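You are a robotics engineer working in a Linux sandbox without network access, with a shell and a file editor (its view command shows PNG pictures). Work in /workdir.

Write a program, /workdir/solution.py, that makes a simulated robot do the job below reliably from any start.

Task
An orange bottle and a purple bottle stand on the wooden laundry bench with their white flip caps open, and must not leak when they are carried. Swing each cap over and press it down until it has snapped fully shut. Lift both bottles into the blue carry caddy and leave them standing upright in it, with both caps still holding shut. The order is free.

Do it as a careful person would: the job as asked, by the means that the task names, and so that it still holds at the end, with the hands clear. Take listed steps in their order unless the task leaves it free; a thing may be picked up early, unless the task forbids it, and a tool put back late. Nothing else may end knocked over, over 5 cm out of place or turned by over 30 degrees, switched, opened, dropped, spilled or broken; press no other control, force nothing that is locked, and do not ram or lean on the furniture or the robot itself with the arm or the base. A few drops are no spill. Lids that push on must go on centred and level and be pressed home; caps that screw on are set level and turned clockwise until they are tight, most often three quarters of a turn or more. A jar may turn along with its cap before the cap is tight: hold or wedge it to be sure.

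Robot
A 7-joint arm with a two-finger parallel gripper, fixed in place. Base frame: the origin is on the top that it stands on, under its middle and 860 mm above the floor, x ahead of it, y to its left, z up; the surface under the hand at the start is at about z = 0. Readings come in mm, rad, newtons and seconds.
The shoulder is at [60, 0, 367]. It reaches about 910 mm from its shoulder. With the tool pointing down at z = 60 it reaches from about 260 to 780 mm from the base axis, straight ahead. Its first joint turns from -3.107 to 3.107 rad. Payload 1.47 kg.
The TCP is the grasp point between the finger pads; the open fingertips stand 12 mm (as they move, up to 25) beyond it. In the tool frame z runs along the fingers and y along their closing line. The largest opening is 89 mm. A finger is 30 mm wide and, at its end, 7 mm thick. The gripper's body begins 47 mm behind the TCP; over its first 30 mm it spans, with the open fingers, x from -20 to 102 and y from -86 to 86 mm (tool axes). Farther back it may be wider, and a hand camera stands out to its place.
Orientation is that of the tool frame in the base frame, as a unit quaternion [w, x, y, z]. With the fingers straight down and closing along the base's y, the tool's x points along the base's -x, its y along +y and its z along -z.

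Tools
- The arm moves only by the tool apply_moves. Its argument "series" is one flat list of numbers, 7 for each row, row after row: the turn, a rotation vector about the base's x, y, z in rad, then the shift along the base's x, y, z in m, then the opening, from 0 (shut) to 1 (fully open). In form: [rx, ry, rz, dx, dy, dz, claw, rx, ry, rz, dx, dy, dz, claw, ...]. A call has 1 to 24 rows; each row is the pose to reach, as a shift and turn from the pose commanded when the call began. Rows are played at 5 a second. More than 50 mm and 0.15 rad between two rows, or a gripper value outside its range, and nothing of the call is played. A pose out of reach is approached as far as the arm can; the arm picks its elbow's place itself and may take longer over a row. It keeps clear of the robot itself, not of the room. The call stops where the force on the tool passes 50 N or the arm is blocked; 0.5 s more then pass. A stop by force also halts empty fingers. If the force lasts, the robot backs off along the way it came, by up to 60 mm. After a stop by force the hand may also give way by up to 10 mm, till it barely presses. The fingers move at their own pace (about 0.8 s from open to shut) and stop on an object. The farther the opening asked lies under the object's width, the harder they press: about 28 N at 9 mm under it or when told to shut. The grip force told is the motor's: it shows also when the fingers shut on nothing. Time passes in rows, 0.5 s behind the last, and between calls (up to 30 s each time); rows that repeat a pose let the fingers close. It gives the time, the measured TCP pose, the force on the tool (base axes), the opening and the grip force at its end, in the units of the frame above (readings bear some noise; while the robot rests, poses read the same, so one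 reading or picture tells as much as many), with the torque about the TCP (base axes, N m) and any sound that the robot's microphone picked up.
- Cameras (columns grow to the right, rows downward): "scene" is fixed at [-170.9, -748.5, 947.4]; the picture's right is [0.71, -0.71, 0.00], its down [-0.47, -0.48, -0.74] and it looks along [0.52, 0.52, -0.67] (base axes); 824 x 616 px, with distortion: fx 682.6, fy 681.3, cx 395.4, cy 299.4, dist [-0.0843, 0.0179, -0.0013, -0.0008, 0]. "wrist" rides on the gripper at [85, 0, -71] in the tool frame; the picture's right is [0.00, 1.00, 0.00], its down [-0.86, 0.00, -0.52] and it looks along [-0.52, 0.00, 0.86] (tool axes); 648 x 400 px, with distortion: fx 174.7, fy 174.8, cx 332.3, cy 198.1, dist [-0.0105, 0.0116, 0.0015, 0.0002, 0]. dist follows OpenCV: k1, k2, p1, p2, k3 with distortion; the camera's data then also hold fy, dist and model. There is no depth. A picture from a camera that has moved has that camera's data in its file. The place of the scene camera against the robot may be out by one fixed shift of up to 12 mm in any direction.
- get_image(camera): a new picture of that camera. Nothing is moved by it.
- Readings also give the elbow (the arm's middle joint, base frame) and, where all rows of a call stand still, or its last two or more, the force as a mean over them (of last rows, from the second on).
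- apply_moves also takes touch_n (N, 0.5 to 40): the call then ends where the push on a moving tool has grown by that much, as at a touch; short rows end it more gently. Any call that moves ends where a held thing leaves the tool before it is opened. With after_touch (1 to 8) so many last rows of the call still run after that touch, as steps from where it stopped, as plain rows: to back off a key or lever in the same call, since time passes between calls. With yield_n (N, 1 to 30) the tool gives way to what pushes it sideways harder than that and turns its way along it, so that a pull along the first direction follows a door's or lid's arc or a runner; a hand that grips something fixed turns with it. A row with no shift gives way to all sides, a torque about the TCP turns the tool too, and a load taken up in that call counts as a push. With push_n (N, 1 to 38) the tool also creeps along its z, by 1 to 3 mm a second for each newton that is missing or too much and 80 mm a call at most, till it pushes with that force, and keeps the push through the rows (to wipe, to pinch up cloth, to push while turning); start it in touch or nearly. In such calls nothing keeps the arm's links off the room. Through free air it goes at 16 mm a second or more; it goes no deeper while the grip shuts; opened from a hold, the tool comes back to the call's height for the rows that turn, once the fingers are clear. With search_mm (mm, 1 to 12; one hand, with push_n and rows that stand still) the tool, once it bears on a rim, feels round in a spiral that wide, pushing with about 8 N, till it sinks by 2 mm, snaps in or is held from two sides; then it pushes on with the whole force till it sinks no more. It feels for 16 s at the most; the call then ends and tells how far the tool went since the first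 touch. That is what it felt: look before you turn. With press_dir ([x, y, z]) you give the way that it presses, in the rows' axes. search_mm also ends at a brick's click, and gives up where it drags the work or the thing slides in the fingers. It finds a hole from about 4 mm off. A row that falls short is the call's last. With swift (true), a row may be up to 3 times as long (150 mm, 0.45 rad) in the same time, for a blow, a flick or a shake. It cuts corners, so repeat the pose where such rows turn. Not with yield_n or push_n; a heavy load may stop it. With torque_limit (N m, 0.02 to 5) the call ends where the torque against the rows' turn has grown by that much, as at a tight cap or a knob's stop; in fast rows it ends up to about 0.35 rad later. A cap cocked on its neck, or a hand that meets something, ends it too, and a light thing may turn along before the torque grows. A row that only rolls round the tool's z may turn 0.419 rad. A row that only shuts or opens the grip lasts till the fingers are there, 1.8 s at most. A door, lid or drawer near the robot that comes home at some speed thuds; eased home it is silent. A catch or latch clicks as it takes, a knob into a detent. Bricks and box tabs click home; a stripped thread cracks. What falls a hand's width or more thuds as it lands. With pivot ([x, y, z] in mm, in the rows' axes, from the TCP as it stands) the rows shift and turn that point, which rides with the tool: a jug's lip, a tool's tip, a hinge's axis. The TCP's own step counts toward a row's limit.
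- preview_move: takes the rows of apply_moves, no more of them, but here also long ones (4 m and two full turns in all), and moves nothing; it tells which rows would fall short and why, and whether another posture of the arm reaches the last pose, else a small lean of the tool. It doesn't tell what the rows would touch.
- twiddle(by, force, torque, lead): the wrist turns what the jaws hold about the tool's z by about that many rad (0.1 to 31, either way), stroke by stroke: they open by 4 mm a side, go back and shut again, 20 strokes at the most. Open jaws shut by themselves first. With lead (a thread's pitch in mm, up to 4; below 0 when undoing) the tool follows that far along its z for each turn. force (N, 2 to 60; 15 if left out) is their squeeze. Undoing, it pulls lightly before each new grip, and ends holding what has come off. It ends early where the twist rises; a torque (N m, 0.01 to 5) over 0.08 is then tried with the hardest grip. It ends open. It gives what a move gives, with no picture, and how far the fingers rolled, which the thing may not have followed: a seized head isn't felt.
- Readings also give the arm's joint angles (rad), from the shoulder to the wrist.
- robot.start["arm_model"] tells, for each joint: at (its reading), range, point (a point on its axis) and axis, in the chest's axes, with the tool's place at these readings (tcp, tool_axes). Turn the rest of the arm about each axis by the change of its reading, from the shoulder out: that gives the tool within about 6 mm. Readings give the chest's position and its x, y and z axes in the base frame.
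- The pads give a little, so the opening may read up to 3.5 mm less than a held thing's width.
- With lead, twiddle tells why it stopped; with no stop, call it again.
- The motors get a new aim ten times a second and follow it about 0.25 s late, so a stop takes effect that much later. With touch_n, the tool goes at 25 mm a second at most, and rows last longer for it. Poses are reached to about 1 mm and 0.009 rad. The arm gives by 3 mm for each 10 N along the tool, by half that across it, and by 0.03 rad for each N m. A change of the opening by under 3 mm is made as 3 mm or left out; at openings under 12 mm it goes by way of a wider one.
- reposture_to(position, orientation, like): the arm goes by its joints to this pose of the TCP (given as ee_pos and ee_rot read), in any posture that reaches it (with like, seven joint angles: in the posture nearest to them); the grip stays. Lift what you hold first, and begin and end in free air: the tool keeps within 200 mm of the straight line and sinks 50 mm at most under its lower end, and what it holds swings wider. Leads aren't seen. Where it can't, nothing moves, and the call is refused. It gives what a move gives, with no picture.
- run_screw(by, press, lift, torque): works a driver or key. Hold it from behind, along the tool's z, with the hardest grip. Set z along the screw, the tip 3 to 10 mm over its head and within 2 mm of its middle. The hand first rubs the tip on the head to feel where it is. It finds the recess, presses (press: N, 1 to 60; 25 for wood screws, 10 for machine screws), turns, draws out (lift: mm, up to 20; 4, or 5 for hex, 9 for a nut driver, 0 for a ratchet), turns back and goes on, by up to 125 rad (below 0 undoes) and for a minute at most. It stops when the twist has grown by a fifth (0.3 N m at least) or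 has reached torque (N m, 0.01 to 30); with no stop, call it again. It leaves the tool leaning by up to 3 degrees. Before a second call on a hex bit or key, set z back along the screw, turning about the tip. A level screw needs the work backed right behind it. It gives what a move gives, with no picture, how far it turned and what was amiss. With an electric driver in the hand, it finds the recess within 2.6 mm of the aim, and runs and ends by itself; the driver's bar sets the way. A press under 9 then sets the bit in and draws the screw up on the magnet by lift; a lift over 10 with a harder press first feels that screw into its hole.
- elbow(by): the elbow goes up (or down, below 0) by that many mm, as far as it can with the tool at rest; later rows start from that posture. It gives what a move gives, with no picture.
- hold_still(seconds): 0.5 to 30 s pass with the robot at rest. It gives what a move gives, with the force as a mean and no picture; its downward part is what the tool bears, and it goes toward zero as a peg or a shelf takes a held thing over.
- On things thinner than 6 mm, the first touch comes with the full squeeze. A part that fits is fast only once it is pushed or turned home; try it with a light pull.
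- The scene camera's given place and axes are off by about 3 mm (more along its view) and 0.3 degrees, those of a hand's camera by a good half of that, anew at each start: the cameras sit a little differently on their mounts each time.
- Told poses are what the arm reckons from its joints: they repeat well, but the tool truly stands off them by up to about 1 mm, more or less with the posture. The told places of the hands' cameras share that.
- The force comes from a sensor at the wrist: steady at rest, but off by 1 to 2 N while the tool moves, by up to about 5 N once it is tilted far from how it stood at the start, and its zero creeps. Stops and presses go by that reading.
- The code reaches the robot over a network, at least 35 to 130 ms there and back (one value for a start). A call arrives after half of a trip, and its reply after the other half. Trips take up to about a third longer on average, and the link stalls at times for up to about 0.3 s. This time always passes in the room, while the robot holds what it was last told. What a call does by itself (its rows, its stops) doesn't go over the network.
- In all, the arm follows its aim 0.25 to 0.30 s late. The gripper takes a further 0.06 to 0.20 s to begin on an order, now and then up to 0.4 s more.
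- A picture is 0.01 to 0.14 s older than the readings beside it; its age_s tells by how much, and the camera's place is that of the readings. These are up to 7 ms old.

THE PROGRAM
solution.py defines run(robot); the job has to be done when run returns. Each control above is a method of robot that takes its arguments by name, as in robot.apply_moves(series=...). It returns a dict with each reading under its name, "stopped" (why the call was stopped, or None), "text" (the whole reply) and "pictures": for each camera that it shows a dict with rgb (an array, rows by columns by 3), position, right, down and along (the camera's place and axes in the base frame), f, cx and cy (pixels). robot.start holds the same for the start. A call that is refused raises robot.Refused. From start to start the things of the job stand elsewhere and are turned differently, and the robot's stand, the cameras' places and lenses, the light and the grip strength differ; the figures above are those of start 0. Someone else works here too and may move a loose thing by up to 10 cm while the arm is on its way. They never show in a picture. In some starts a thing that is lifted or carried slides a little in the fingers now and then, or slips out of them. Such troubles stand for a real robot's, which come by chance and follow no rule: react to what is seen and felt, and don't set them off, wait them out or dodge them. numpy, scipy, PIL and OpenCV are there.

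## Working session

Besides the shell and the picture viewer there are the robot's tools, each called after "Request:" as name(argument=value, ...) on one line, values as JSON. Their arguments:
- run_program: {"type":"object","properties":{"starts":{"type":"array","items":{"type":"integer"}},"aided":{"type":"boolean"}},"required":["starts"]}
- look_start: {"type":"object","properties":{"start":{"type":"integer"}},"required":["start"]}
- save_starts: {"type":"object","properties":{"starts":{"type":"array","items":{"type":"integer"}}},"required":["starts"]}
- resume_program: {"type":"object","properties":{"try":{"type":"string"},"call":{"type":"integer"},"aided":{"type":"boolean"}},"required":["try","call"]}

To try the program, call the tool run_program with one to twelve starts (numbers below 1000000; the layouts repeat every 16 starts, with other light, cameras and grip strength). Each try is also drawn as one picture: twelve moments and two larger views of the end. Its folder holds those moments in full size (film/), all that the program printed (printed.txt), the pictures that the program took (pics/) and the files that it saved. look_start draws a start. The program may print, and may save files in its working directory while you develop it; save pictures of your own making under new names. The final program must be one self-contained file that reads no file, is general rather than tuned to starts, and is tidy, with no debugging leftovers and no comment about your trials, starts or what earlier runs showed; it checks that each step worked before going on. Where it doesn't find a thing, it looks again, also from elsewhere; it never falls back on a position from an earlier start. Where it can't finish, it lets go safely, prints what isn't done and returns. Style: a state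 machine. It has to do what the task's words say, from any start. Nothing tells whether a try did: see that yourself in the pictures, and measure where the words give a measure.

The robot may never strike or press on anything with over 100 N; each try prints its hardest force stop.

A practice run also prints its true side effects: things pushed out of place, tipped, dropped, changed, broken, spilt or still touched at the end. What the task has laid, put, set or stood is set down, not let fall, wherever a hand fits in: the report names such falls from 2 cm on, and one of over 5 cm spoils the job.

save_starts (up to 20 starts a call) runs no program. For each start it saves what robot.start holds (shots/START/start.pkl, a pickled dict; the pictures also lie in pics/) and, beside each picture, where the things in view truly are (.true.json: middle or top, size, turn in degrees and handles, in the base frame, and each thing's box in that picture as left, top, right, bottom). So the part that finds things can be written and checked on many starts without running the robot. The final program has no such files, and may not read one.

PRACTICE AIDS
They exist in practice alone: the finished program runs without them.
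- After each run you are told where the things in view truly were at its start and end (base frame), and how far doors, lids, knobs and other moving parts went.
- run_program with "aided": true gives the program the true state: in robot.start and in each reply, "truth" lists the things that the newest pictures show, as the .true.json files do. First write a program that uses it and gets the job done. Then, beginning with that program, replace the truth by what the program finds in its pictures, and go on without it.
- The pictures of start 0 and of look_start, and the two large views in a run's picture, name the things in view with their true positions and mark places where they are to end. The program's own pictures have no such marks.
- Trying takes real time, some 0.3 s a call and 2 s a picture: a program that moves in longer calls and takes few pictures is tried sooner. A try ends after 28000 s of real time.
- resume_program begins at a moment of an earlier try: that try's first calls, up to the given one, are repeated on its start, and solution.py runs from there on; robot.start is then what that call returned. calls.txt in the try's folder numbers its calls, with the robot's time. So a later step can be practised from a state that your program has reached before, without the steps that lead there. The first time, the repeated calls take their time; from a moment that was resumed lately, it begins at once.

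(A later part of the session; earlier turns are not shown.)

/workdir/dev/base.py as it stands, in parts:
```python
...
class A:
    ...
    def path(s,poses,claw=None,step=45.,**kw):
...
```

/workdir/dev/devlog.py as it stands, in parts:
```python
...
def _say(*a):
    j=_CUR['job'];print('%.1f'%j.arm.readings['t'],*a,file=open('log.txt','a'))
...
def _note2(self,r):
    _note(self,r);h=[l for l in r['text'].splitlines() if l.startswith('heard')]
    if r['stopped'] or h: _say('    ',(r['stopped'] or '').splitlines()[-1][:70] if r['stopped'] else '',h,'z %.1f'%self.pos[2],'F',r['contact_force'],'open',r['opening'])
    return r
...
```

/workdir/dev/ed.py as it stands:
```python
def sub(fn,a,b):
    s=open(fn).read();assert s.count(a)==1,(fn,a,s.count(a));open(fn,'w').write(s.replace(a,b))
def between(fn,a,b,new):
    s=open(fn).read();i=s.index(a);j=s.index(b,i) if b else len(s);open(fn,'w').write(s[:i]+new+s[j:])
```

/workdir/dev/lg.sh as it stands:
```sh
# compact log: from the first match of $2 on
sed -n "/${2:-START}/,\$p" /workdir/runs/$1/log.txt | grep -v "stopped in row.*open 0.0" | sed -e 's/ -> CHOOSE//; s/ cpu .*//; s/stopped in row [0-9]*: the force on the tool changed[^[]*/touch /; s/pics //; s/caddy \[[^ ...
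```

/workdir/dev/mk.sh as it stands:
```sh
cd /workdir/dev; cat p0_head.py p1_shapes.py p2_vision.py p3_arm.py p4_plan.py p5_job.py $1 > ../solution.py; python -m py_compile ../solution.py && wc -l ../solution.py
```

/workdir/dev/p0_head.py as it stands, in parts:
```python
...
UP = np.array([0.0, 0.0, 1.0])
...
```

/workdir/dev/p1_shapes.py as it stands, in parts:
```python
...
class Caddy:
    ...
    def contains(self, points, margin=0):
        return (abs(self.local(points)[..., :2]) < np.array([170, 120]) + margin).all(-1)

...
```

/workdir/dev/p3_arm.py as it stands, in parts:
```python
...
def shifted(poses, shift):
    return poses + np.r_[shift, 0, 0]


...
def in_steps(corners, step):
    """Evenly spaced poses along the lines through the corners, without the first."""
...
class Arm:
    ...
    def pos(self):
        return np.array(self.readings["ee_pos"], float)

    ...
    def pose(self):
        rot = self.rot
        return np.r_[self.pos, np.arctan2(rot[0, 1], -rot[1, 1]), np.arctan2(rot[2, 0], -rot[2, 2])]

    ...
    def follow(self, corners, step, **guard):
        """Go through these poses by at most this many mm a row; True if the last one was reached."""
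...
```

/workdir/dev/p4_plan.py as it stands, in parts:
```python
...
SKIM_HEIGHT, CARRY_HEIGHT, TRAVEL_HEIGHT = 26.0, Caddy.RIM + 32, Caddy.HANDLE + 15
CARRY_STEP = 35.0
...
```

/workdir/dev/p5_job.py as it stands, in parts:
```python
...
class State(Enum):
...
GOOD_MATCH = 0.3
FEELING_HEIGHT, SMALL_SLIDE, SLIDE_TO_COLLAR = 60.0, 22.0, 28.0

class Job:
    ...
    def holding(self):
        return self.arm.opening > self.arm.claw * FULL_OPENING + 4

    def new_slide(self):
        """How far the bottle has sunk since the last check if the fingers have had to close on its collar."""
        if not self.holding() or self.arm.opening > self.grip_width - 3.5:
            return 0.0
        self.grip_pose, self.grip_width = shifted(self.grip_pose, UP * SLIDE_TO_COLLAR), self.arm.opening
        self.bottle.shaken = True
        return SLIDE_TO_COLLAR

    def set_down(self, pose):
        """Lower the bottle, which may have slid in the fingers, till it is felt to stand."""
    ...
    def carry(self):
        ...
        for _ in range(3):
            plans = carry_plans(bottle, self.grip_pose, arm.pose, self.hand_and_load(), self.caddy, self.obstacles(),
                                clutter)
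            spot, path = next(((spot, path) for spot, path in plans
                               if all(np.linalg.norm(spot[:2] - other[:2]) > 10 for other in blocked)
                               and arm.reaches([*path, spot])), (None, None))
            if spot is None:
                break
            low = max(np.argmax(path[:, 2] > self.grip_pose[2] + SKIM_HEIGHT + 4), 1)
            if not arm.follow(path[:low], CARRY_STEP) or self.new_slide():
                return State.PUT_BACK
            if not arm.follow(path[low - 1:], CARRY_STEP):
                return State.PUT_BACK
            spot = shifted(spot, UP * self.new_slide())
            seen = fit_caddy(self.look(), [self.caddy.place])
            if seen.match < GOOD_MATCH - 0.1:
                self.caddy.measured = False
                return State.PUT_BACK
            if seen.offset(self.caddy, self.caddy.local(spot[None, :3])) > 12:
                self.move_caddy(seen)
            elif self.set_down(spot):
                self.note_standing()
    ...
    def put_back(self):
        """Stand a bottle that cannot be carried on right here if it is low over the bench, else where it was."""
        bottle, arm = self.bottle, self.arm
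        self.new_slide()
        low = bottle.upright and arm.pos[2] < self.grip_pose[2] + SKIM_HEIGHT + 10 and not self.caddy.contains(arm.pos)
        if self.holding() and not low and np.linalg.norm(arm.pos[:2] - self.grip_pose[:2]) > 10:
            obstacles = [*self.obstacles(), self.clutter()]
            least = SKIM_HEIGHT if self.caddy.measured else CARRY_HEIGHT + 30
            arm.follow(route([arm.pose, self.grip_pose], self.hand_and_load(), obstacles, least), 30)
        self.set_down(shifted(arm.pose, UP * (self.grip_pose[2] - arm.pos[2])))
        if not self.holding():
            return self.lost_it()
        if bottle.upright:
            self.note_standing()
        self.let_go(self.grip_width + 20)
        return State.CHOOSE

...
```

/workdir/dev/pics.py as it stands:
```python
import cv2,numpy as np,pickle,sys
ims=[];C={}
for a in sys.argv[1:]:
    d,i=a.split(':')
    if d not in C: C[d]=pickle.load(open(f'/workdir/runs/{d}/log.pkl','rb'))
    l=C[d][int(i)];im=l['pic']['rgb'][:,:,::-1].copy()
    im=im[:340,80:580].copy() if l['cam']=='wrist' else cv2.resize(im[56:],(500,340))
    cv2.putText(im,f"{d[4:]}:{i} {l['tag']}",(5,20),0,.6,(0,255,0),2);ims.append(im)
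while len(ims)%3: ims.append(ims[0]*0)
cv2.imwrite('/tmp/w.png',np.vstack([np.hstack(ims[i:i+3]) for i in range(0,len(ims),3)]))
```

Request:
run_program(starts=[29,45,61,43,55,53,47,48], aided=true)

```text
start 29: the program ran to its end; ended at 215 s after 144 calls; force stops 0; side effects: none; picture: runs/023_start29/film.png
truly, at the start (base frame, mm): collar gel flip cap middle [420.0, -59.0, 149.0], turned to 70.0 degrees (shut 0.0, open 150.0); brush rinse flip cap middle [326.0, 9.0, 139.0], turned to 70.0 degrees (shut 0.0, open 150.0); collar gel bottle middle [422.0, -44.0, 66.0], turned 172.0 degrees; carry caddy middle [901.0, -47.0, 105.0], turned -175.0 degrees; brush rinse bottle middle [317.0, 21.0, 61.0], turned -143.0 degrees; wall cupboard left cupboard right door middle [273.0, 341.0, 921.0], turned to 0.0 degrees (shut 0.0, open 92.0)
truly, at the end (base frame, mm): collar gel flip cap middle [792.0, 10.0, 140.0], turned to -0.0 degrees (shut 0.0, open 150.0); brush rinse flip cap middle [792.0, -113.0, 130.0], turned to -0.0 degrees (shut 0.0, open 150.0); collar gel bottle middle [792.0, 10.0, 70.0], turned 139.0 degrees; carry caddy middle [901.0, -47.0, 105.0], turned -175.0 degrees; brush rinse bottle middle [792.0, -113.0, 65.0], turned 53.0 degrees; electric toothbrush head middle [825.0, 326.0, 205.0], turned to -0.0 degrees (shut 0.0, open 360.0); rechargeable battery middle [630.0, 230.0, 25.0], turned 0.0 degrees; rechargeable battery middle [590.0, 215.0, 25.0], turned 0.0 degrees; electric toothbrush button middle [825.0, 321.0, 90.0], slid to -0.0 (shut 0.0, open 3.0); bobbin middle [930.0, 200.0, 6.0], turned 0.0 degrees; rechargeable battery middle [550.0, 230.0, 25.0], turned 0.0 degrees; electric toothbrush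 middle [825.0, 335.0, 105.0], turned 0.0 degrees; thread reel middle [1000.0, 200.0, 22.0], turned 0.0 degrees; bobbin middle [920.0, 270.0, 6.0], turned 0.0 degrees
truly, parts that move: collar gel flip cap turns from 0 (shut) to 150 (open) degrees: 70 at the start, -0 to 70 on the way, -0 at the end; brush rinse flip cap turns from 0 (shut) to 150 (open) degrees: 70 at the start, 0 to 70 on the way, -0 at the end; wall cupboard left cupboard right door turns from 0 (shut) to 92 (open) degrees: 0 at the start, 0 to 0 on the way, 0 at the end; electric toothbrush head turns from 0 (shut) to 360 (open) degrees: -0 at the start, -0 to -0 on the way, -0 at the end; electric toothbrush button slides from 0 (shut) to 3 (open) mm: -0 at the start, -0 to -0 on the way, -0 at the end; ultraviolet steriliser start button slides from 0 (shut) to 3 (open) mm: -0 at the start, -0 to -0 on the way, -0 at the end; ultraviolet steriliser lid turns from 0 (shut) to 100 (open) degrees: -0 at the start, -0 to -0 on the way, -0 at the end; laundry bench left top drawer slides from 0 (shut) to 390 (open) mm: 0 at the start, 0 to 0 on the way, 0 at the end

start 45: the program ran to its end; ended at 127 s after 82 calls; force stops 0; side effects: none; picture: runs/023_start45/film.png
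truly, at the start (base frame, mm): collar gel flip cap middle [420.0, -59.0, 149.0], turned to 70.0 degrees (shut 0.0, open 150.0); brush rinse flip cap middle [326.0, 9.0, 139.0], turned to 70.0 degrees (shut 0.0, open 150.0); collar gel bottle middle [422.0, -44.0, 66.0], turned 172.0 degrees; carry caddy middle [901.0, -47.0, 105.0], turned -175.0 degrees; brush rinse bottle middle [317.0, 21.0, 61.0], turned -143.0 degrees
truly, at the end (base frame, mm): collar gel flip cap middle [788.0, 8.0, 140.0], turned to -0.0 degrees (shut 0.0, open 150.0); brush rinse flip cap middle [790.0, -129.0, 130.0], turned to -0.0 degrees (shut 0.0, open 150.0); collar gel bottle middle [788.0, 8.0, 70.0], turned 138.0 degrees; carry caddy middle [901.0, -47.0, 105.0], turned -175.0 degrees; brush rinse bottle middle [790.0, -129.0, 65.0], turned 53.0 degrees; electric toothbrush head middle [825.0, 326.0, 205.0], turned to -0.0 degrees (shut 0.0, open 360.0); rechargeable battery middle [630.0, 230.0, 25.0], turned 0.0 degrees; rechargeable battery middle [590.0, 215.0, 25.0], turned 0.0 degrees; electric toothbrush button middle [825.0, 321.0, 90.0], slid to -0.0 (shut 0.0, open 3.0); bobbin middle [930.0, 200.0, 6.0], turned 0.0 degrees; rechargeable battery middle [550.0, 230.0, 25.0], turned 0.0 degrees; electric toothbrush middle [825.0, 335.0, 105.0], turned 0.0 degrees; thread reel middle [1000.0, 200.0, 22.0], turned 0.0 degrees; bobbin middle [920.0, 270.0, 6.0], turned 0.0 degrees
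truly, parts that move: collar gel flip cap turns from 0 (shut) to 150 (open) degrees: 70 at the start, 0 to 70 on the way, -0 at the end; brush rinse flip cap turns from 0 (shut) to 150 (open) degrees: 70 at the start, 0 to 70 on the way, -0 at the end; electric toothbrush head turns from 0 (shut) to 360 (open) degrees: -0 at the start, -0 to -0 on the way, -0 at the end; electric toothbrush button slides from 0 (shut) to 3 (open) mm: -0 at the start, -0 to -0 on the way, -0 at the end; ultraviolet steriliser start button slides from 0 (shut) to 3 (open) mm: -0 at the start, -0 to -0 on the way, -0 at the end; ultraviolet steriliser lid turns from 0 (shut) to 100 (open) degrees: -0 at the start, -0 to -0 on the way, -0 at the end; laundry bench left top drawer slides from 0 (shut) to 390 (open) mm: 0 at the start, 0 to 0 on the way, 0 at the end; laundry bench middle top drawer slides from 0 (shut) to 390 (open) mm: 0 at the start, 0 to 0 on the way, 0 at the end

start 61: the program ran to its end; ended at 127 s after 82 calls; force stops 0; side effects: none; picture: runs/023_start61/film.png
truly, at the start (base frame, mm): collar gel flip cap middle [420.0, -59.0, 149.0], turned to 70.0 degrees (shut 0.0, open 150.0); brush rinse flip cap middle [326.0, 9.0, 139.0], turned to 70.0 degrees (shut 0.0, open 150.0); collar gel bottle middle [422.0, -44.0, 66.0], turned 172.0 degrees; carry caddy middle [901.0, -47.0, 105.0], turned -175.0 degrees; brush rinse bottle middle [317.0, 21.0, 61.0], turned -143.0 degrees
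truly, at the end (base frame, mm): collar gel flip cap middle [788.0, 9.0, 140.0], turned to -0.0 degrees (shut 0.0, open 150.0); brush rinse flip cap middle [786.0, -129.0, 130.0], turned to -0.0 degrees (shut 0.0, open 150.0); collar gel bottle middle [788.0, 9.0, 70.0], turned 137.0 degrees; carry caddy middle [901.0, -47.0, 105.0], turned -175.0 degrees; brush rinse bottle middle [786.0, -129.0, 65.0], turned 52.0 degrees; electric toothbrush head middle [825.0, 326.0, 205.0], turned to -0.0 degrees (shut 0.0, open 360.0); rechargeable battery middle [630.0, 230.0, 25.0], turned 0.0 degrees; rechargeable battery middle [590.0, 215.0, 25.0], turned 0.0 degrees; electric toothbrush button middle [825.0, 321.0, 90.0], slid to -0.0 (shut 0.0, open 3.0); bobbin middle [930.0, 200.0, 6.0], turned 0.0 degrees; rechargeable battery middle [550.0, 230.0, 25.0], turned 0.0 degrees; electric toothbrush middle [825.0, 335.0, 105.0], turned 0.0 degrees; thread reel middle [1000.0, 200.0, 22.0], turned 0.0 degrees; bobbin middle [920.0, 270.0, 6.0], turned 0.0 degrees
truly, parts that move: collar gel flip cap turns from 0 (shut) to 150 (open) degrees: 70 at the start, -0 to 70 on the way, -0 at the end; brush rinse flip cap turns from 0 (shut) to 150 (open) degrees: 70 at the start, 0 to 70 on the way, -0 at the end; electric toothbrush head turns from 0 (shut) to 360 (open) degrees: -0 at the start, -0 to -0 on the way, -0 at the end; electric toothbrush button slides from 0 (shut) to 3 (open) mm: -0 at the start, -0 to -0 on the way, -0 at the end; ultraviolet steriliser start button slides from 0 (shut) to 3 (open) mm: -0 at the start, -0 to -0 on the way, -0 at the end; ultraviolet steriliser lid turns from 0 (shut) to 100 (open) degrees: -0 at the start, -0 to -0 on the way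, -0 at the end; laundry bench left top drawer slides from 0 (shut) to 390 (open) mm: 0 at the start, 0 to 0 on the way, 0 at the end; laundry bench middle top drawer slides from 0 (shut) to 390 (open) mm: 0 at the start, 0 to 0 on the way, 0 at the end

start 43: the program ran to its end; ended at 188 s after 199 calls; force stops 0; side effects: none; picture: runs/023_start43/film.png
truly, at the start (base frame, mm): collar gel flip cap middle [534.0, 107.0, 149.0], turned to 70.0 degrees (shut 0.0, open 150.0); brush rinse flip cap middle [602.0, -44.0, 139.0], turned to 70.0 degrees (shut 0.0, open 150.0); collar gel bottle middle [548.0, 102.0, 66.0], turned 72.0 degrees; carry caddy middle [860.0, 5.0, 105.0], turned 0.0 degrees; brush rinse bottle middle [611.0, -32.0, 61.0], turned 145.0 degrees; guard tabs jar middle [440.0, 590.0, 418.0], turned 10.0 degrees; silver dip jar middle [170.0, 590.0, 418.0], turned 12.0 degrees; ultraviolet steriliser lid middle [300.0, 439.0, 88.0], turned to -0.0 degrees (shut 0.0, open 100.0); ultraviolet steriliser start button middle [390.0, 357.0, 40.0], slid to -0.0 (shut 0.0, open 3.0); toothbrush middle [392.0, 270.0, 9.0], turned -90.0 degrees; battery charger contact lid middle [570.0, 405.0, 70.0], turned to -0.0 degrees (shut 0.0, open 160.0); mouth guard middle [370.0, 180.0, 5.0], turned 0.0 degrees; ultraviolet steriliser plug middle [300.0, 617.0, 170.0], turned 0.0 degrees; rechargeable battery middle [550.0, 230.0, 25.0], turned 0.0 degrees
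truly, at the end (base frame, mm): collar gel flip cap middle [764.0, 67.0, 140.0], turned to -0.0 degrees (shut 0.0, open 150.0); brush rinse flip cap middle [754.0, -56.0, 130.0], turned to -0.0 degrees (shut 0.0, open 150.0); collar gel bottle middle [764.0, 67.0, 70.0], turned -62.0 degrees; carry caddy middle [860.0, 5.0, 105.0], turned 0.0 degrees; brush rinse bottle middle [754.0, -56.0, 65.0], turned 62.0 degrees; rechargeable battery middle [630.0, 230.0, 25.0], turned 0.0 degrees; rechargeable battery middle [590.0, 215.0, 25.0], turned 0.0 degrees; electric toothbrush head middle [825.0, 326.0, 205.0], turned to -0.0 degrees (shut 0.0, open 360.0); rechargeable battery middle [550.0, 230.0, 25.0], turned 0.0 degrees; electric toothbrush button middle [825.0, 321.0, 90.0], slid to -0.0 (shut 0.0, open 3.0); bobbin middle [930.0, 200.0, 6.0], turned 0.0 degrees
truly, parts that move: collar gel flip cap turns from 0 (shut) to 150 (open) degrees: 70 at the start, 0 to 70 on the way, -0 at the end; brush rinse flip cap turns from 0 (shut) to 150 (open) degrees: 70 at the start, 0 to 70 on the way, -0 at the end; ultraviolet steriliser lid turns from 0 (shut) to 100 (open) degrees: -0 at the start, -0 to -0 on the way, -0 at the end; ultraviolet steriliser start button slides from 0 (shut) to 3 (open) mm: -0 at the start, -0 to -0 on the way, -0 at the end; battery charger contact lid turns from 0 (shut) to 160 (open) degrees: -0 at the start, -0 to -0 on the way, -0 at the end; electric toothbrush head turns from 0 (shut) to 360 (open) degrees: -0 at the start, -0 to -0 on the way, -0 at the end; electric toothbrush button slides from 0 (shut) to 3 (open) mm: -0 at the start, -0 to -0 on the way, -0 at the end; laundry bench middle top drawer slides from 0 (shut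) to 390 (open) mm: 0 at the start, 0 to 0 on the way, 0 at the end

start 55: the program ran to its end; ended at 191 s after 117 calls; force stops 0; side effects: none; picture: runs/023_start55/film.png
truly, at the start (base frame, mm): collar gel flip cap middle [229.0, 92.0, 149.0], turned to 70.0 degrees (shut 0.0, open 150.0); brush rinse flip cap middle [502.0, 9.0, 139.0], turned to 70.0 degrees (shut 0.0, open 150.0); collar gel bottle middle [233.0, 77.0, 66.0], turned 15.0 degrees; carry caddy middle [891.0, -40.0, 105.0], turned 3.0 degrees; brush rinse bottle middle [489.0, 1.0, 61.0], turned -60.0 degrees; silver dip jar middle [170.0, 590.0, 418.0], turned 12.0 degrees; sonic fluid flip cap middle [75.0, 590.0, 536.0], turned to -0.0 degrees (shut 0.0, open 150.0); wall cupboard left cupboard right door middle [273.0, 341.0, 921.0], turned to 0.0 degrees (shut 0.0, open 92.0); sonic fluid bottle middle [75.0, 590.0, 461.0], turned 3.0 degrees; guard tabs jar middle [440.0, 590.0, 418.0], turned 10.0 degrees; lens fluid bottle middle [0.0, 590.0, 446.0], turned 3.0 degrees
truly, at the end (base frame, mm): collar gel flip cap middle [796.0, -97.0, 140.0], turned to -0.0 degrees (shut 0.0, open 150.0); brush rinse flip cap middle [784.0, 48.0, 130.0], turned to -0.0 degrees (shut 0.0, open 150.0); collar gel bottle middle [796.0, -97.0, 70.0], turned -140.0 degrees; carry caddy middle [908.0, -36.0, 105.0], turned -2.0 degrees; brush rinse bottle middle [784.0, 48.0, 65.0], turned -53.0 degrees; electric toothbrush head middle [825.0, 326.0, 205.0], turned to -0.0 degrees (shut 0.0, open 360.0); rechargeable battery middle [630.0, 230.0, 25.0], turned 0.0 degrees; rechargeable battery middle [590.0, 215.0, 25.0], turned 0.0 degrees; electric toothbrush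 button middle [825.0, 321.0, 90.0], slid to -0.0 (shut 0.0, open 3.0); electric toothbrush middle [825.0, 335.0, 105.0], turned 0.0 degrees; rechargeable battery middle [550.0, 230.0, 25.0], turned 0.0 degrees; bobbin middle [930.0, 200.0, 6.0], turned 0.0 degrees; bobbin middle [920.0, 270.0, 6.0], turned 0.0 degrees; thread reel middle [1000.0, 200.0, 22.0], turned 0.0 degrees; thread reel middle [990.0, 280.0, 22.0], turned 0.0 degrees; toothbrush charger middle [740.0, 400.0, 21.0], turned 0.0 degrees
truly, parts that move: collar gel flip cap turns from 0 (shut) to 150 (open) degrees: 70 at the start, 0 to 70 on the way, -0 at the end; brush rinse flip cap turns from 0 (shut) to 150 (open) degrees: 70 at the start, 0 to 70 on the way, -0 at the end; sonic fluid flip cap turns from 0 (shut) to 150 (open) degrees: -0 at the start, -0 to -0 on the way, -0 at the end; wall cupboard left cupboard right door turns from 0 (shut) to 92 (open) degrees: 0 at the start, 0 to 0 on the way, 0 at the end; electric toothbrush head turns from 0 (shut) to 360 (open) degrees: -0 at the start, -0 to -0 on the way, -0 at the end; electric toothbrush button slides from 0 (shut) to 3 (open) mm: -0 at the start, -0 to -0 on the way, -0 at the end; ultraviolet steriliser start button slides from 0 (shut) to 3 (open) mm: -0 at the start, -0 to -0 on the way, -0 at the end; battery charger contact lid turns from 0 (shut) to 160 (open) degrees: -0 at the start, -0 to -0 on the way, -0 at the end

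start 53: the program ran to its end; ended at 185 s after 152 calls; force stops 0; side effects: none; picture: runs/023_start53/film.png
truly, at the start (base frame, mm): collar gel flip cap middle [259.0, 92.0, 149.0], turned to 70.0 degrees (shut 0.0, open 150.0); brush rinse flip cap middle [760.0, 247.0, 139.0], turned to 70.0 degrees (shut 0.0, open 150.0); collar gel bottle middle [273.0, 99.0, 66.0], turned 116.0 degrees; carry caddy middle [884.0, 32.0, 105.0], turned 0.0 degrees; brush rinse bottle middle [747.0, 239.0, 61.0], turned -58.0 degrees
truly, at the end (base frame, mm): collar gel flip cap middle [765.0, -36.0, 140.0], turned to -0.0 degrees (shut 0.0, open 150.0); brush rinse flip cap middle [790.0, 87.0, 130.0], turned to -0.0 degrees (shut 0.0, open 150.0); collar gel bottle middle [765.0, -36.0, 70.0], turned 89.0 degrees; carry caddy middle [885.0, 34.0, 105.0], turned 0.0 degrees; brush rinse bottle middle [790.0, 87.0, 65.0], turned -61.0 degrees; electric toothbrush head middle [875.0, 326.0, 205.0], turned to -0.0 degrees (shut 0.0, open 360.0); rechargeable battery middle [680.0, 230.0, 25.0], turned 0.0 degrees; rechargeable battery middle [640.0, 215.0, 25.0], turned 0.0 degrees; rechargeable battery middle [600.0, 230.0, 25.0], turned 0.0 degrees; electric toothbrush button middle [875.0, 321.0, 90.0], slid to -0.0 (shut 0.0, open 3.0); electric toothbrush middle [875.0, 335.0, 105.0], turned 0.0 degrees; bobbin middle [970.0, 270.0, 6.0], turned 0.0 degrees; battery charger contact lid middle [620.0, 405.0, 70.0], turned to -0.0 degrees (shut 0.0, open 160.0); mouth guard middle [420.0, 180.0, 5.0], turned 0.0 degrees
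truly, parts that move: collar gel flip cap turns from 0 (shut) to 150 (open) degrees: 70 at the start, 0 to 70 on the way, -0 at the end; brush rinse flip cap turns from 0 (shut) to 150 (open) degrees: 70 at the start, 0 to 70 on the way, -0 at the end; electric toothbrush head turns from 0 (shut) to 360 (open) degrees: -0 at the start, -0 to -0 on the way, -0 at the end; electric toothbrush button slides from 0 (shut) to 3 (open) mm: -0 at the start, -0 to -0 on the way, -0 at the end; battery charger contact lid turns from 0 (shut) to 160 (open) degrees: -0 at the start, -0 to -0 on the way, -0 at the end; ultrasonic cleaner start button slides from 0 (shut) to 3 (open) mm: -0 at the start, -0 to -0 on the way, -0 at the end; ultraviolet steriliser start button slides from 0 (shut) to 3 (open) mm: -0 at the start, -0 to -0 on the way, -0 at the end; ultraviolet steriliser lid turns from 0 (shut) to 100 (open) degrees: -0 at the start, -0 to -0 on the way, -0 at the end

start 47: the program ran to its end; ended at 136 s after 92 calls; force stops 0; side effects: none; picture: runs/023_start47/film.png
truly, at the start (base frame, mm): collar gel flip cap middle [230.0, -117.0, 149.0], turned to 70.0 degrees (shut 0.0, open 150.0); brush rinse flip cap middle [504.0, -102.0, 139.0], turned to 70.0 degrees (shut 0.0, open 150.0); collar gel bottle middle [235.0, -103.0, 66.0], turned 161.0 degrees; carry caddy middle [807.0, 13.0, 105.0], turned 9.0 degrees; brush rinse bottle middle [518.0, -109.0, 61.0], turned 64.0 degrees; guard tabs jar middle [440.0, 590.0, 418.0], turned 10.0 degrees; battery charger contact lid middle [570.0, 405.0, 70.0], turned to -0.0 degrees (shut 0.0, open 160.0); electric toothbrush head middle [825.0, 326.0, 205.0], turned to -0.0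 degrees (shut 0.0, open 360.0)
truly, at the end (base frame, mm): collar gel flip cap middle [712.0, -54.0, 140.0], turned to -0.0 degrees (shut 0.0, open 150.0); brush rinse flip cap middle [694.0, 58.0, 130.0], turned to -0.0 degrees (shut 0.0, open 150.0); collar gel bottle middle [712.0, -54.0, 70.0], turned 97.0 degrees; carry caddy middle [807.0, 13.0, 105.0], turned 9.0 degrees; brush rinse bottle middle [694.0, 58.0, 65.0], turned 82.0 degrees; electric toothbrush head middle [825.0, 326.0, 205.0], turned to -0.0 degrees (shut 0.0, open 360.0); rechargeable battery middle [630.0, 230.0, 25.0], turned 0.0 degrees; rechargeable battery middle [590.0, 215.0, 25.0], turned 0.0 degrees; rechargeable battery middle [550.0, 230.0, 25.0], turned 0.0 degrees; electric toothbrush button middle [825.0, 321.0, 90.0], slid to -0.0 (shut 0.0, open 3.0); electric toothbrush middle [825.0, 335.0, 105.0], turned 0.0 degrees; battery charger contact lid middle [570.0, 405.0, 70.0], turned to -0.0 degrees (shut 0.0, open 160.0); bobbin middle [930.0, 200.0, 6.0], turned 0.0 degrees; toothbrush charger middle [740.0, 400.0, 21.0], turned 0.0 degrees; bobbin middle [920.0, 270.0, 6.0], turned 0.0 degrees; battery charger middle [570.0, 402.0, 36.0], turned 0.0 degrees
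truly, parts that move: collar gel flip cap turns from 0 (shut) to 150 (open) degrees: 70 at the start, -0 to 70 on the way, -0 at the end; brush rinse flip cap turns from 0 (shut) to 150 (open) degrees: 70 at the start, -0 to 70 on the way, -0 at the end; battery charger contact lid turns from 0 (shut) to 160 (open) degrees: -0 at the start, -0 to -0 on the way, -0 at the end; electric toothbrush head turns from 0 (shut) to 360 (open) degrees: -0 at the start, -0 to -0 on the way, -0 at the end; electric toothbrush button slides from 0 (shut) to 3 (open) mm: -0 at the start, -0 to -0 on the way, -0 at the end; laundry bench middle top drawer slides from 0 (shut) to 390 (open) mm: 0 at the start, 0 to 0 on the way, 0 at the end; laundry bench left top drawer slides from 0 (shut) to 390 (open) mm: 0 at the start, 0 to 0 on the way, 0 at the end; ultraviolet steriliser start button slides from 0 (shut) to 3 (open) mm: -0 at the start, -0 to -0 on the way, -0 at the end

start 48: the program ran to its end; ended at 129 s after 88 calls; force stops 0; side effects: none; picture: runs/023_start48/film.png
truly, at the start (base frame, mm): collar gel flip cap middle [170.0, -202.0, 149.0], turned to 70.0 degrees (shut 0.0, open 150.0); brush rinse flip cap middle [309.0, -326.0, 139.0], turned to 70.0 degrees (shut 0.0, open 150.0); collar gel bottle middle [175.0, -187.0, 66.0], turned 163.0 degrees; carry caddy middle [498.0, -508.0, 105.0], turned -35.0 degrees; brush rinse bottle middle [324.0, -330.0, 61.0], turned 78.0 degrees
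truly, at the end (base frame, mm): collar gel flip cap middle [524.0, -451.0, 140.0], turned to -0.0 degrees (shut 0.0, open 150.0); brush rinse flip cap middle [454.0, -404.0, 130.0], turned to -0.0 degrees (shut 0.0, open 150.0); collar gel bottle middle [524.0, -451.0, 70.0], turned -141.0 degrees; carry caddy middle [498.0, -508.0, 105.0], turned -35.0 degrees; brush rinse bottle middle [454.0, -404.0, 65.0], turned 55.0 degrees; rechargeable battery middle [499.0, -194.0, 25.0], turned -45.0 degrees; rechargeable battery middle [537.0, -212.0, 25.0], turned -45.0 degrees; electric toothbrush head middle [743.0, -282.0, 205.0], turned to -0.0 degrees (shut 0.0, open 360.0); rechargeable battery middle [481.0, -156.0, 25.0], turned -45.0 degrees; electric toothbrush button middle [739.0, -286.0, 90.0], slid to -0.0 (shut 0.0, open 3.0); electric toothbrush middle [750.0, -276.0, 105.0], turned -45.0 degrees; bobbin middle [728.0, -445.0, 6.0], turned -45.0 degrees; mouth guard middle [318.0, -64.0, 5.0], turned -45.0 degrees; battery charger contact lid middle [619.0, -46.0, 70.0], turned to -0.0 degrees (shut 0.0, open 160.0)
truly, parts that move: collar gel flip cap turns from 0 (shut) to 150 (open) degrees: 70 at the start, 0 to 70 on the way, -0 at the end; brush rinse flip cap turns from 0 (shut) to 150 (open) degrees: 70 at the start, 0 to 70 on the way, -0 at the end; electric toothbrush head turns from 0 (shut) to 360 (open) degrees: -0 at the start, -0 to -0 on the way, -0 at the end; electric toothbrush button slides from 0 (shut) to 3 (open) mm: -0 at the start, -0 to -0 on the way, -0 at the end; battery charger contact lid turns from 0 (shut) to 160 (open) degrees: -0 at the start, -0 to -0 on the way, -0 at the end; ultraviolet steriliser start button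 slides from 0 (shut) to 3 (open) mm: -0 at the start, -0 to -0 on the way, -0 at the end; laundry bench middle top drawer slides from 0 (shut) to 390 (open) mm: 0 at the start, 0 to 0 on the way, 0 at the end; laundry bench left top drawer slides from 0 (shut) to 390 (open) mm: 0 at the start, 0 to 0 on the way, 0 at the end
```

```bash
cd /workdir/dev; for s in 29 43 55 53; do echo == $s; sh lg.sh 023_start$s GRIP | head -42; done
```

```text
== 29
65.7 GRIP [9, 10] lean 30 orange [424.5 -45.3 66. ] yaw 176 flap 0 up S err [ 2.5 -1.3] 4 -> CARRY
70.8 CARRY lean 30 cerr [5.1 3.1] 0.2 orange [424.5 -45.3 66. ] yaw 176 flap 0 up S -> PUT_BACK
72.0 touch z 131.8 F [0.8, 0.4, -0.5] open 33.9
75.8 PUT_BACK lean 30 orange [625.1 -1.2 66. ] yaw 144 flap 0 up S err [203.1 42.8] -28
77.9 INSPECT [11] lean -0 orange [666.1 -13.4 34. ] yaw -36 flap 0 TIP90 S err [6.1 2.6] 85
81.0 INSPECT [12] lean 35 orange [665. -14.8 39.9] yaw -32 flap 0 TIP84 S err [5. 1.2] 89
81.0 STAND_UP [13] lean 35 orange [665. -14.8 39.9] yaw -32 flap 0 TIP84 S err [5. 1.2] 89 -> DRAG
100.7 DRAG [14] lean 0 orange [549.3 -17.2 33.2] yaw -32 flap 0 TIP89 S err [-110.7 -1.2] 89
101.8 INSPECT [15] lean -0 orange [548.5 -13.3 34. ] yaw -30 flap 0 TIP90 S err [ 4.5 -2.3] -88
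124.5 touch z 91.5 F [-0.9, 1.1, -0.7] open 39.7
128.5 STAND_UP [16, 17] lean 62 orange [548.7 -24.5 66. ] yaw 17 flap 0 up S err [ 4.7 -13.5] -41
131.5 INSPECT [18] lean -0 orange [550. -26.2 66. ] yaw -161 flap 0 up S err [ 2. -1.2] -1
139.7 FOLD_CAP [19] lean 0 orange [550.8 -26.2 66. ] yaw -158 flap 0 up S err [ 2.8 -1.2] 2 -> PRESS_CAP
146.2 INSPECT [20] lean 0 orange [551. -27. 66.] yaw -160 flap 0 up S err [ 3. -2.] 1
157.7 GRIP [21, 22] lean 30 orange [551.4 -26.2 66. ] yaw -160 flap 0 up S err [ 3.4 -1.2] 1 -> CARRY
168.6 touch z 112.8 F [0.3, 0.2, -2.2] open 40.0
171.4 CARRY [23] lean 30 cerr [5.1 3.1] 0.2 orange [792.7 9.7 70. ] yaw 140 flap 0 up S
173.5 INSPECT [24] lean 20 orange [794.5 6.9 70. ] yaw 141 flap 0 up S err [ 2.5 -3.1] 2
177.3 INSPECT [25] lean 0 purple [319. 19.2 61. ] yaw -145 flap 0 up S err [ 2. -1.8] -1
188.9 GRIP [26, 27] lean -20 purple [318.6 20. 61. ] yaw -147 flap 0 up S err [ 1.6 -1. ] -3 -> CARRY
203.2 touch z 101.6 F [-0.7, 0.3, -0.6] open 39.7
206.2 CARRY [28] lean -20 cerr [5.1 3.1] 0.2 purple [ 792.8 -112.7 65. ] yaw 50 flap 0 up S
211.1 INSPECT [29] lean 20 purple [ 795.5 -116.1 65. ] yaw 51 flap 0 up S err [ 3.5 -3.1] -2
213.4 INSPECT [30] lean 20 orange [794.3 9.4 70. ] yaw 140 flap 0 up S err [ 2.3 -0.6] 1
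215.2 FINISH lean 20 orange [794.3 9.4 70. ] yaw 140 flap 0 up S err [ 2.3 -0.6] 1 -> DONE
== 43
68.7 GRIP [12, 13] lean -10 purple [610.7 -32.4 61. ] yaw 143 flap 0 up S err [-0.3 -0.4] -2 -> CARRY
81.8 touch z 102.6 F [0.0, 0.0, -1.8] open 38.7
85.6 CARRY [14] lean -10 cerr [1.3 3.5] 0.3 purple [753.8 -56.6 65. ] yaw 60 flap 0 up S
89.8 INSPECT [15] lean 20 purple [755.4 -57.9 65. ] yaw 61 flap 0 up S err [ 1.4 -1.9] -1
92.3 INSPECT [16] lean 0 orange [548.1 101.7 66. ] yaw 65 flap 0 up S err [ 0.1 -0.3] -6
104.3 GRIP [17, 18] lean 30 orange [548.5 101.7 66. ] yaw 69 flap 0 up S err [ 0.5 -0.3] -2 -> CARRY
110.2 CARRY lean 30 cerr [1.3 3.5] 0.3 orange [548.5 101.7 66. ] yaw 69 flap 0 up S -> PUT_BACK
111.4 touch z 134.6 F [-0.2, -0.2, -2.2] open 33.6
114.4 PUT_BACK lean 30 orange [608.2 75.3 66. ] yaw -36 flap 0 up S err [ 60.2 -26.7] 73
116.7 INSPECT [19] lean 0 orange [607.6 76.3 66. ] yaw -20 flap 0 up S err [-0.4 -0.7] 6
125.5 FOLD_CAP [20] lean -0 orange [608.3 76.3 66. ] yaw -19 flap 0 up S err [ 0.3 -0.7] 7 -> PRESS_CAP
132.4 INSPECT [21] lean -0 orange [608.3 76.7 66. ] yaw -19 flap 0 up S err [ 0.3 -0.3] 7
143.8 GRIP [22, 23] lean 30 orange [609.8 76.7 66. ] yaw -28 flap 0 up S err [ 1.8 -0.3] -2 -> CARRY
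143.8 CARRY lean 30 cerr [1.3 3.5] 0.3 orange [609.8 76.7 66. ] yaw -28 flap 0 up S -> PUT_BACK
149.9 touch z 108.9 F [-0.7, 0.0, 0.1] open 40.0
152.8 PUT_BACK lean 30 orange [609.8 76.6 66. ] yaw -28 flap 0 up S err [ 1.8 -0.4] -2
155.2 INSPECT [24] lean 0 orange [607.9 77.1 66. ] yaw -21 flap 0 up S err [-0.1 0.1] 5
166.8 GRIP [25, 26] lean 40 orange [609. 76.7 66. ] yaw -23 flap 0 up S err [ 1. -0.3] 3 -> CARRY
178.1 touch z 112.1 F [-0.1, 0.1, -1.7] open 39.7
180.9 CARRY [27] lean 39 cerr [1.3 3.5] 0.3 orange [764.3 66.1 70. ] yaw -60 flap 0 up S
183.1 INSPECT [28] lean 20 orange [765.2 65.3 70. ] yaw -62 flap 0 up S err [ 1.2 -1.7] -0
186.3 INSPECT [29] lean 20 purple [755.1 -57.3 65. ] yaw 68 flap 0 up S err [ 1.1 -1.3] 6
188.1 FINISH lean 20 purple [755.1 -57.3 65. ] yaw 68 flap 0 up S err [ 1.1 -1.3] 6 -> DONE
== 55
95.4 GRIP [12, 13] lean 30 purple [493.4 -0.1 61. ] yaw -55 flap 0 up S err [ 1.4 -0.1] 3 -> CARRY
114.8 touch z 137.5 F [0.2, -0.7, -0.4] open 33.1
118.1 CARRY [14, 15] lean 30 cerr [7.7 0.4] -0.2 purple [808.2 28.1 65. ] yaw -46 flap 0 up S
120.7 INSPECT [16] lean 20 purple [785.3 49.6 65. ] yaw -56 flap 0 up S err [1.3 1.6] -3
130.8 FOLD_CAP [17] lean 15 purple [785.7 48.8 65. ] yaw -56 flap 0 up S err [1.7 0.8] -3 -> PRESS_CAP
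138.4 INSPECT [18] lean 20 purple [786.6 49.5 65. ] yaw -47 flap 0 up S err [2.6 1.5] 6
143.5 INSPECT [19] lean 20 orange [235.8 75.4 66. ] yaw -163 flap 0 up S err [ 2.8 -1.6] 1
157.9 GRIP [20, 21] lean -20 orange [233.9 77.6 66. ] yaw -156 flap 0 up S err [0.9 0.6] 8 -> CARRY
174.5 touch z 118.1 F [0.2, 0.2, -1.8] open 40.0
177.8 CARRY [22, 23] lean -20 cerr [-3.6 -1.8] -0.3 orange [795.5 -96.7 70. ] yaw 42 flap 0 up S
183.3 INSPECT [24] lean 20 orange [798.4 -95.3 70. ] yaw -138 flap 0 up S err [2.4 1.7] 2
187.2 INSPECT [25] lean 20 purple [787.2 49.7 65. ] yaw -51 flap 0 up S err [3.2 1.7] 2
190.4 FINISH lean 20 purple [787.2 49.7 65. ] yaw -51 flap 0 up S err [3.2 1.7] 2 -> DONE
== 53
75.9 GRIP [11, 12] lean 30 purple [749. 238.5 61. ] yaw -57 flap 0 up S err [ 2. -0.5] 1 -> CARRY
79.8 CARRY lean 30 cerr [1.6 3.1] 0.3 purple [749. 238.5 61. ] yaw -57 flap 0 up S -> PUT_BACK
80.9 touch z 125.6 F [-0.3, 0.7, -0.3] open 33.9
84.6 PUT_BACK lean 30 purple [750.2 238.9 61. ] yaw -57 flap 0 up S err [ 3.2 -0.1] 1
87.7 INSPECT [13] lean 20 purple [749.2 238.8 61. ] yaw -66 flap 0 up S err [2.2 0.8] -4
96.9 FOLD_CAP [14] lean 15 purple [749.6 238.8 61. ] yaw -64 flap 0 up S err [2.6 0.8] -2 -> PRESS_CAP
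104.0 INSPECT [15] lean 20 purple [749. 238.9 61. ] yaw -60 flap 0 up S err [1. 0.9] 2
117.0 GRIP [16, 17] lean 40 purple [749. 238.2 61. ] yaw -60 flap 0 up S err [1. 0.2] 2 -> CARRY
127.8 touch z 103.9 F [-0.7, 0.6, -1.8] open 39.2
130.6 CARRY [18] lean 40 cerr [1.6 3.1] 0.3 purple [789.5 84.7 65. ] yaw -60 flap 0 up S
136.7 INSPECT [19, 20] lean 35 purple [790.2 87.4 65. ] yaw 111 flap 0 up S err [1.2 1.4] -8
140.3 INSPECT [21] lean 0 orange [273.1 100.5 66. ] yaw 114 flap 0 up S err [0.1 1.5] -2
153.6 GRIP [22, 23] lean -20 orange [273.5 99. 66. ] yaw 116 flap 0 up S err [0.5 0. ] 0 -> CARRY
168.0 touch z 118.9 F [-0.7, 0.2, -2.6] open 40.0
171.1 CARRY [24] lean -20 cerr [1.6 3.1] 0.3 orange [765.3 -37. 70. ] yaw 90 flap 0 up S
175.4 INSPECT [25] lean 20 orange [766.1 -35.5 70. ] yaw 90 flap 0 up S err [1.1 0.5] 1
183.1 INSPECT [26, 27] lean 35 purple [789.8 88.6 65. ] yaw 125 flap 0 up S err [-0.2 1.6] 6
184.6 FINISH lean 35 purple [789.8 88.6 65. ] yaw 125 flap 0 up S err [-0.2 1.6] 6 -> DONE
```

```bash
cd /workdir/dev; export OPENBLAS_NUM_THREADS=1; python - <<'E'
from ed import *
f='p5_job.py'
sub(f,'FEELING_HEIGHT, SMALL_SLIDE, SLIDE_TO_COLLAR = 60.0, 22.0, 28.0','''CHECKING_HEIGHT, FEELING_HEIGHT = 44.0, 60.0
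SMALL_SLIDE, SLIDE_TO_COLLAR = 22.0, 28.0''')
sub(f,'''            low = max(np.argmax(path[:, 2] > self.grip_pose[2] + SKIM_HEIGHT + 4), 1)
            if not arm.follow(path[:low], CARRY_STEP) or self.new_slide():
                return State.PUT_BACK
            if not arm.follow(path[low - 1:], CARRY_STEP):
                return State.PUT_BACK
''','''            path = in_steps([arm.pose, *path], 6)
            check = np.argmax(path[:, 2] > self.grip_pose[2] + CHECKING_HEIGHT)
            if not arm.follow(path[:check + 1], CARRY_STEP) or self.new_slide():
                return State.PUT_BACK
            if not arm.follow(path[check:], CARRY_STEP):
                return State.PUT_BACK
''')
sub(f,'''        low = bottle.upright and arm.pos[2] < self.grip_pose[2] + SKIM_HEIGHT + 10 and not self.caddy.contains(arm.pos)
        if self.holding() and not low and np.linalg.norm(arm.pos[:2] - self.grip_pose[:2]) > 10:
''','''        *aside, height = arm.pos - self.grip_pose[:3]
        low = bottle.upright and height < CHECKING_HEIGHT + 10 and not self.caddy.contains(arm.pos)
        if self.holding() and not low and np.hypot(*aside) > 10:
''')
sub(f,"        self.set_down(shifted(arm.pose, UP * (self.grip_pose[2] - arm.pos[2])))\n","        self.set_down(np.r_[arm.pos[:2], self.grip_pose[2], arm.pose[3:]])\n")
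sub('devlog.py',"    if r['stopped'] or h:","    if _CUR['state'] in('carry','put_back') and not r['stopped']: _say('     .',self.pos,'open',r['opening'])\n    if r['stopped'] or h:")
E
sh mk.sh devlog.py; awk 'length>120' p?_*.py; sed -n '66,84p' ../runs/023_start55/calls.txt; python pics.py 023_start55:13 023_start55:14 023_start55:15 023_start29:10 023_start29:11 023_start43:23
```

```text
1522 ../solution.py
66 104.1 s preview_move
67 105.8 s apply_moves
68 107.7 s apply_moves
69 107.9 s get_image
70 114.8 s apply_moves
71 116.5 s apply_moves
72 118.1 s apply_moves
73 118.3 s preview_move
74 120.7 s apply_moves
75 120.8 s get_image
76 121.4 s preview_move
77 122.9 s apply_moves
78 125.2 s apply_moves
79 125.4 s get_image
80 127.2 s apply_moves
81 129.3 s apply_moves
82 130.8 s apply_moves
83 133.7 s apply_moves
84 135.0 s apply_moves
```

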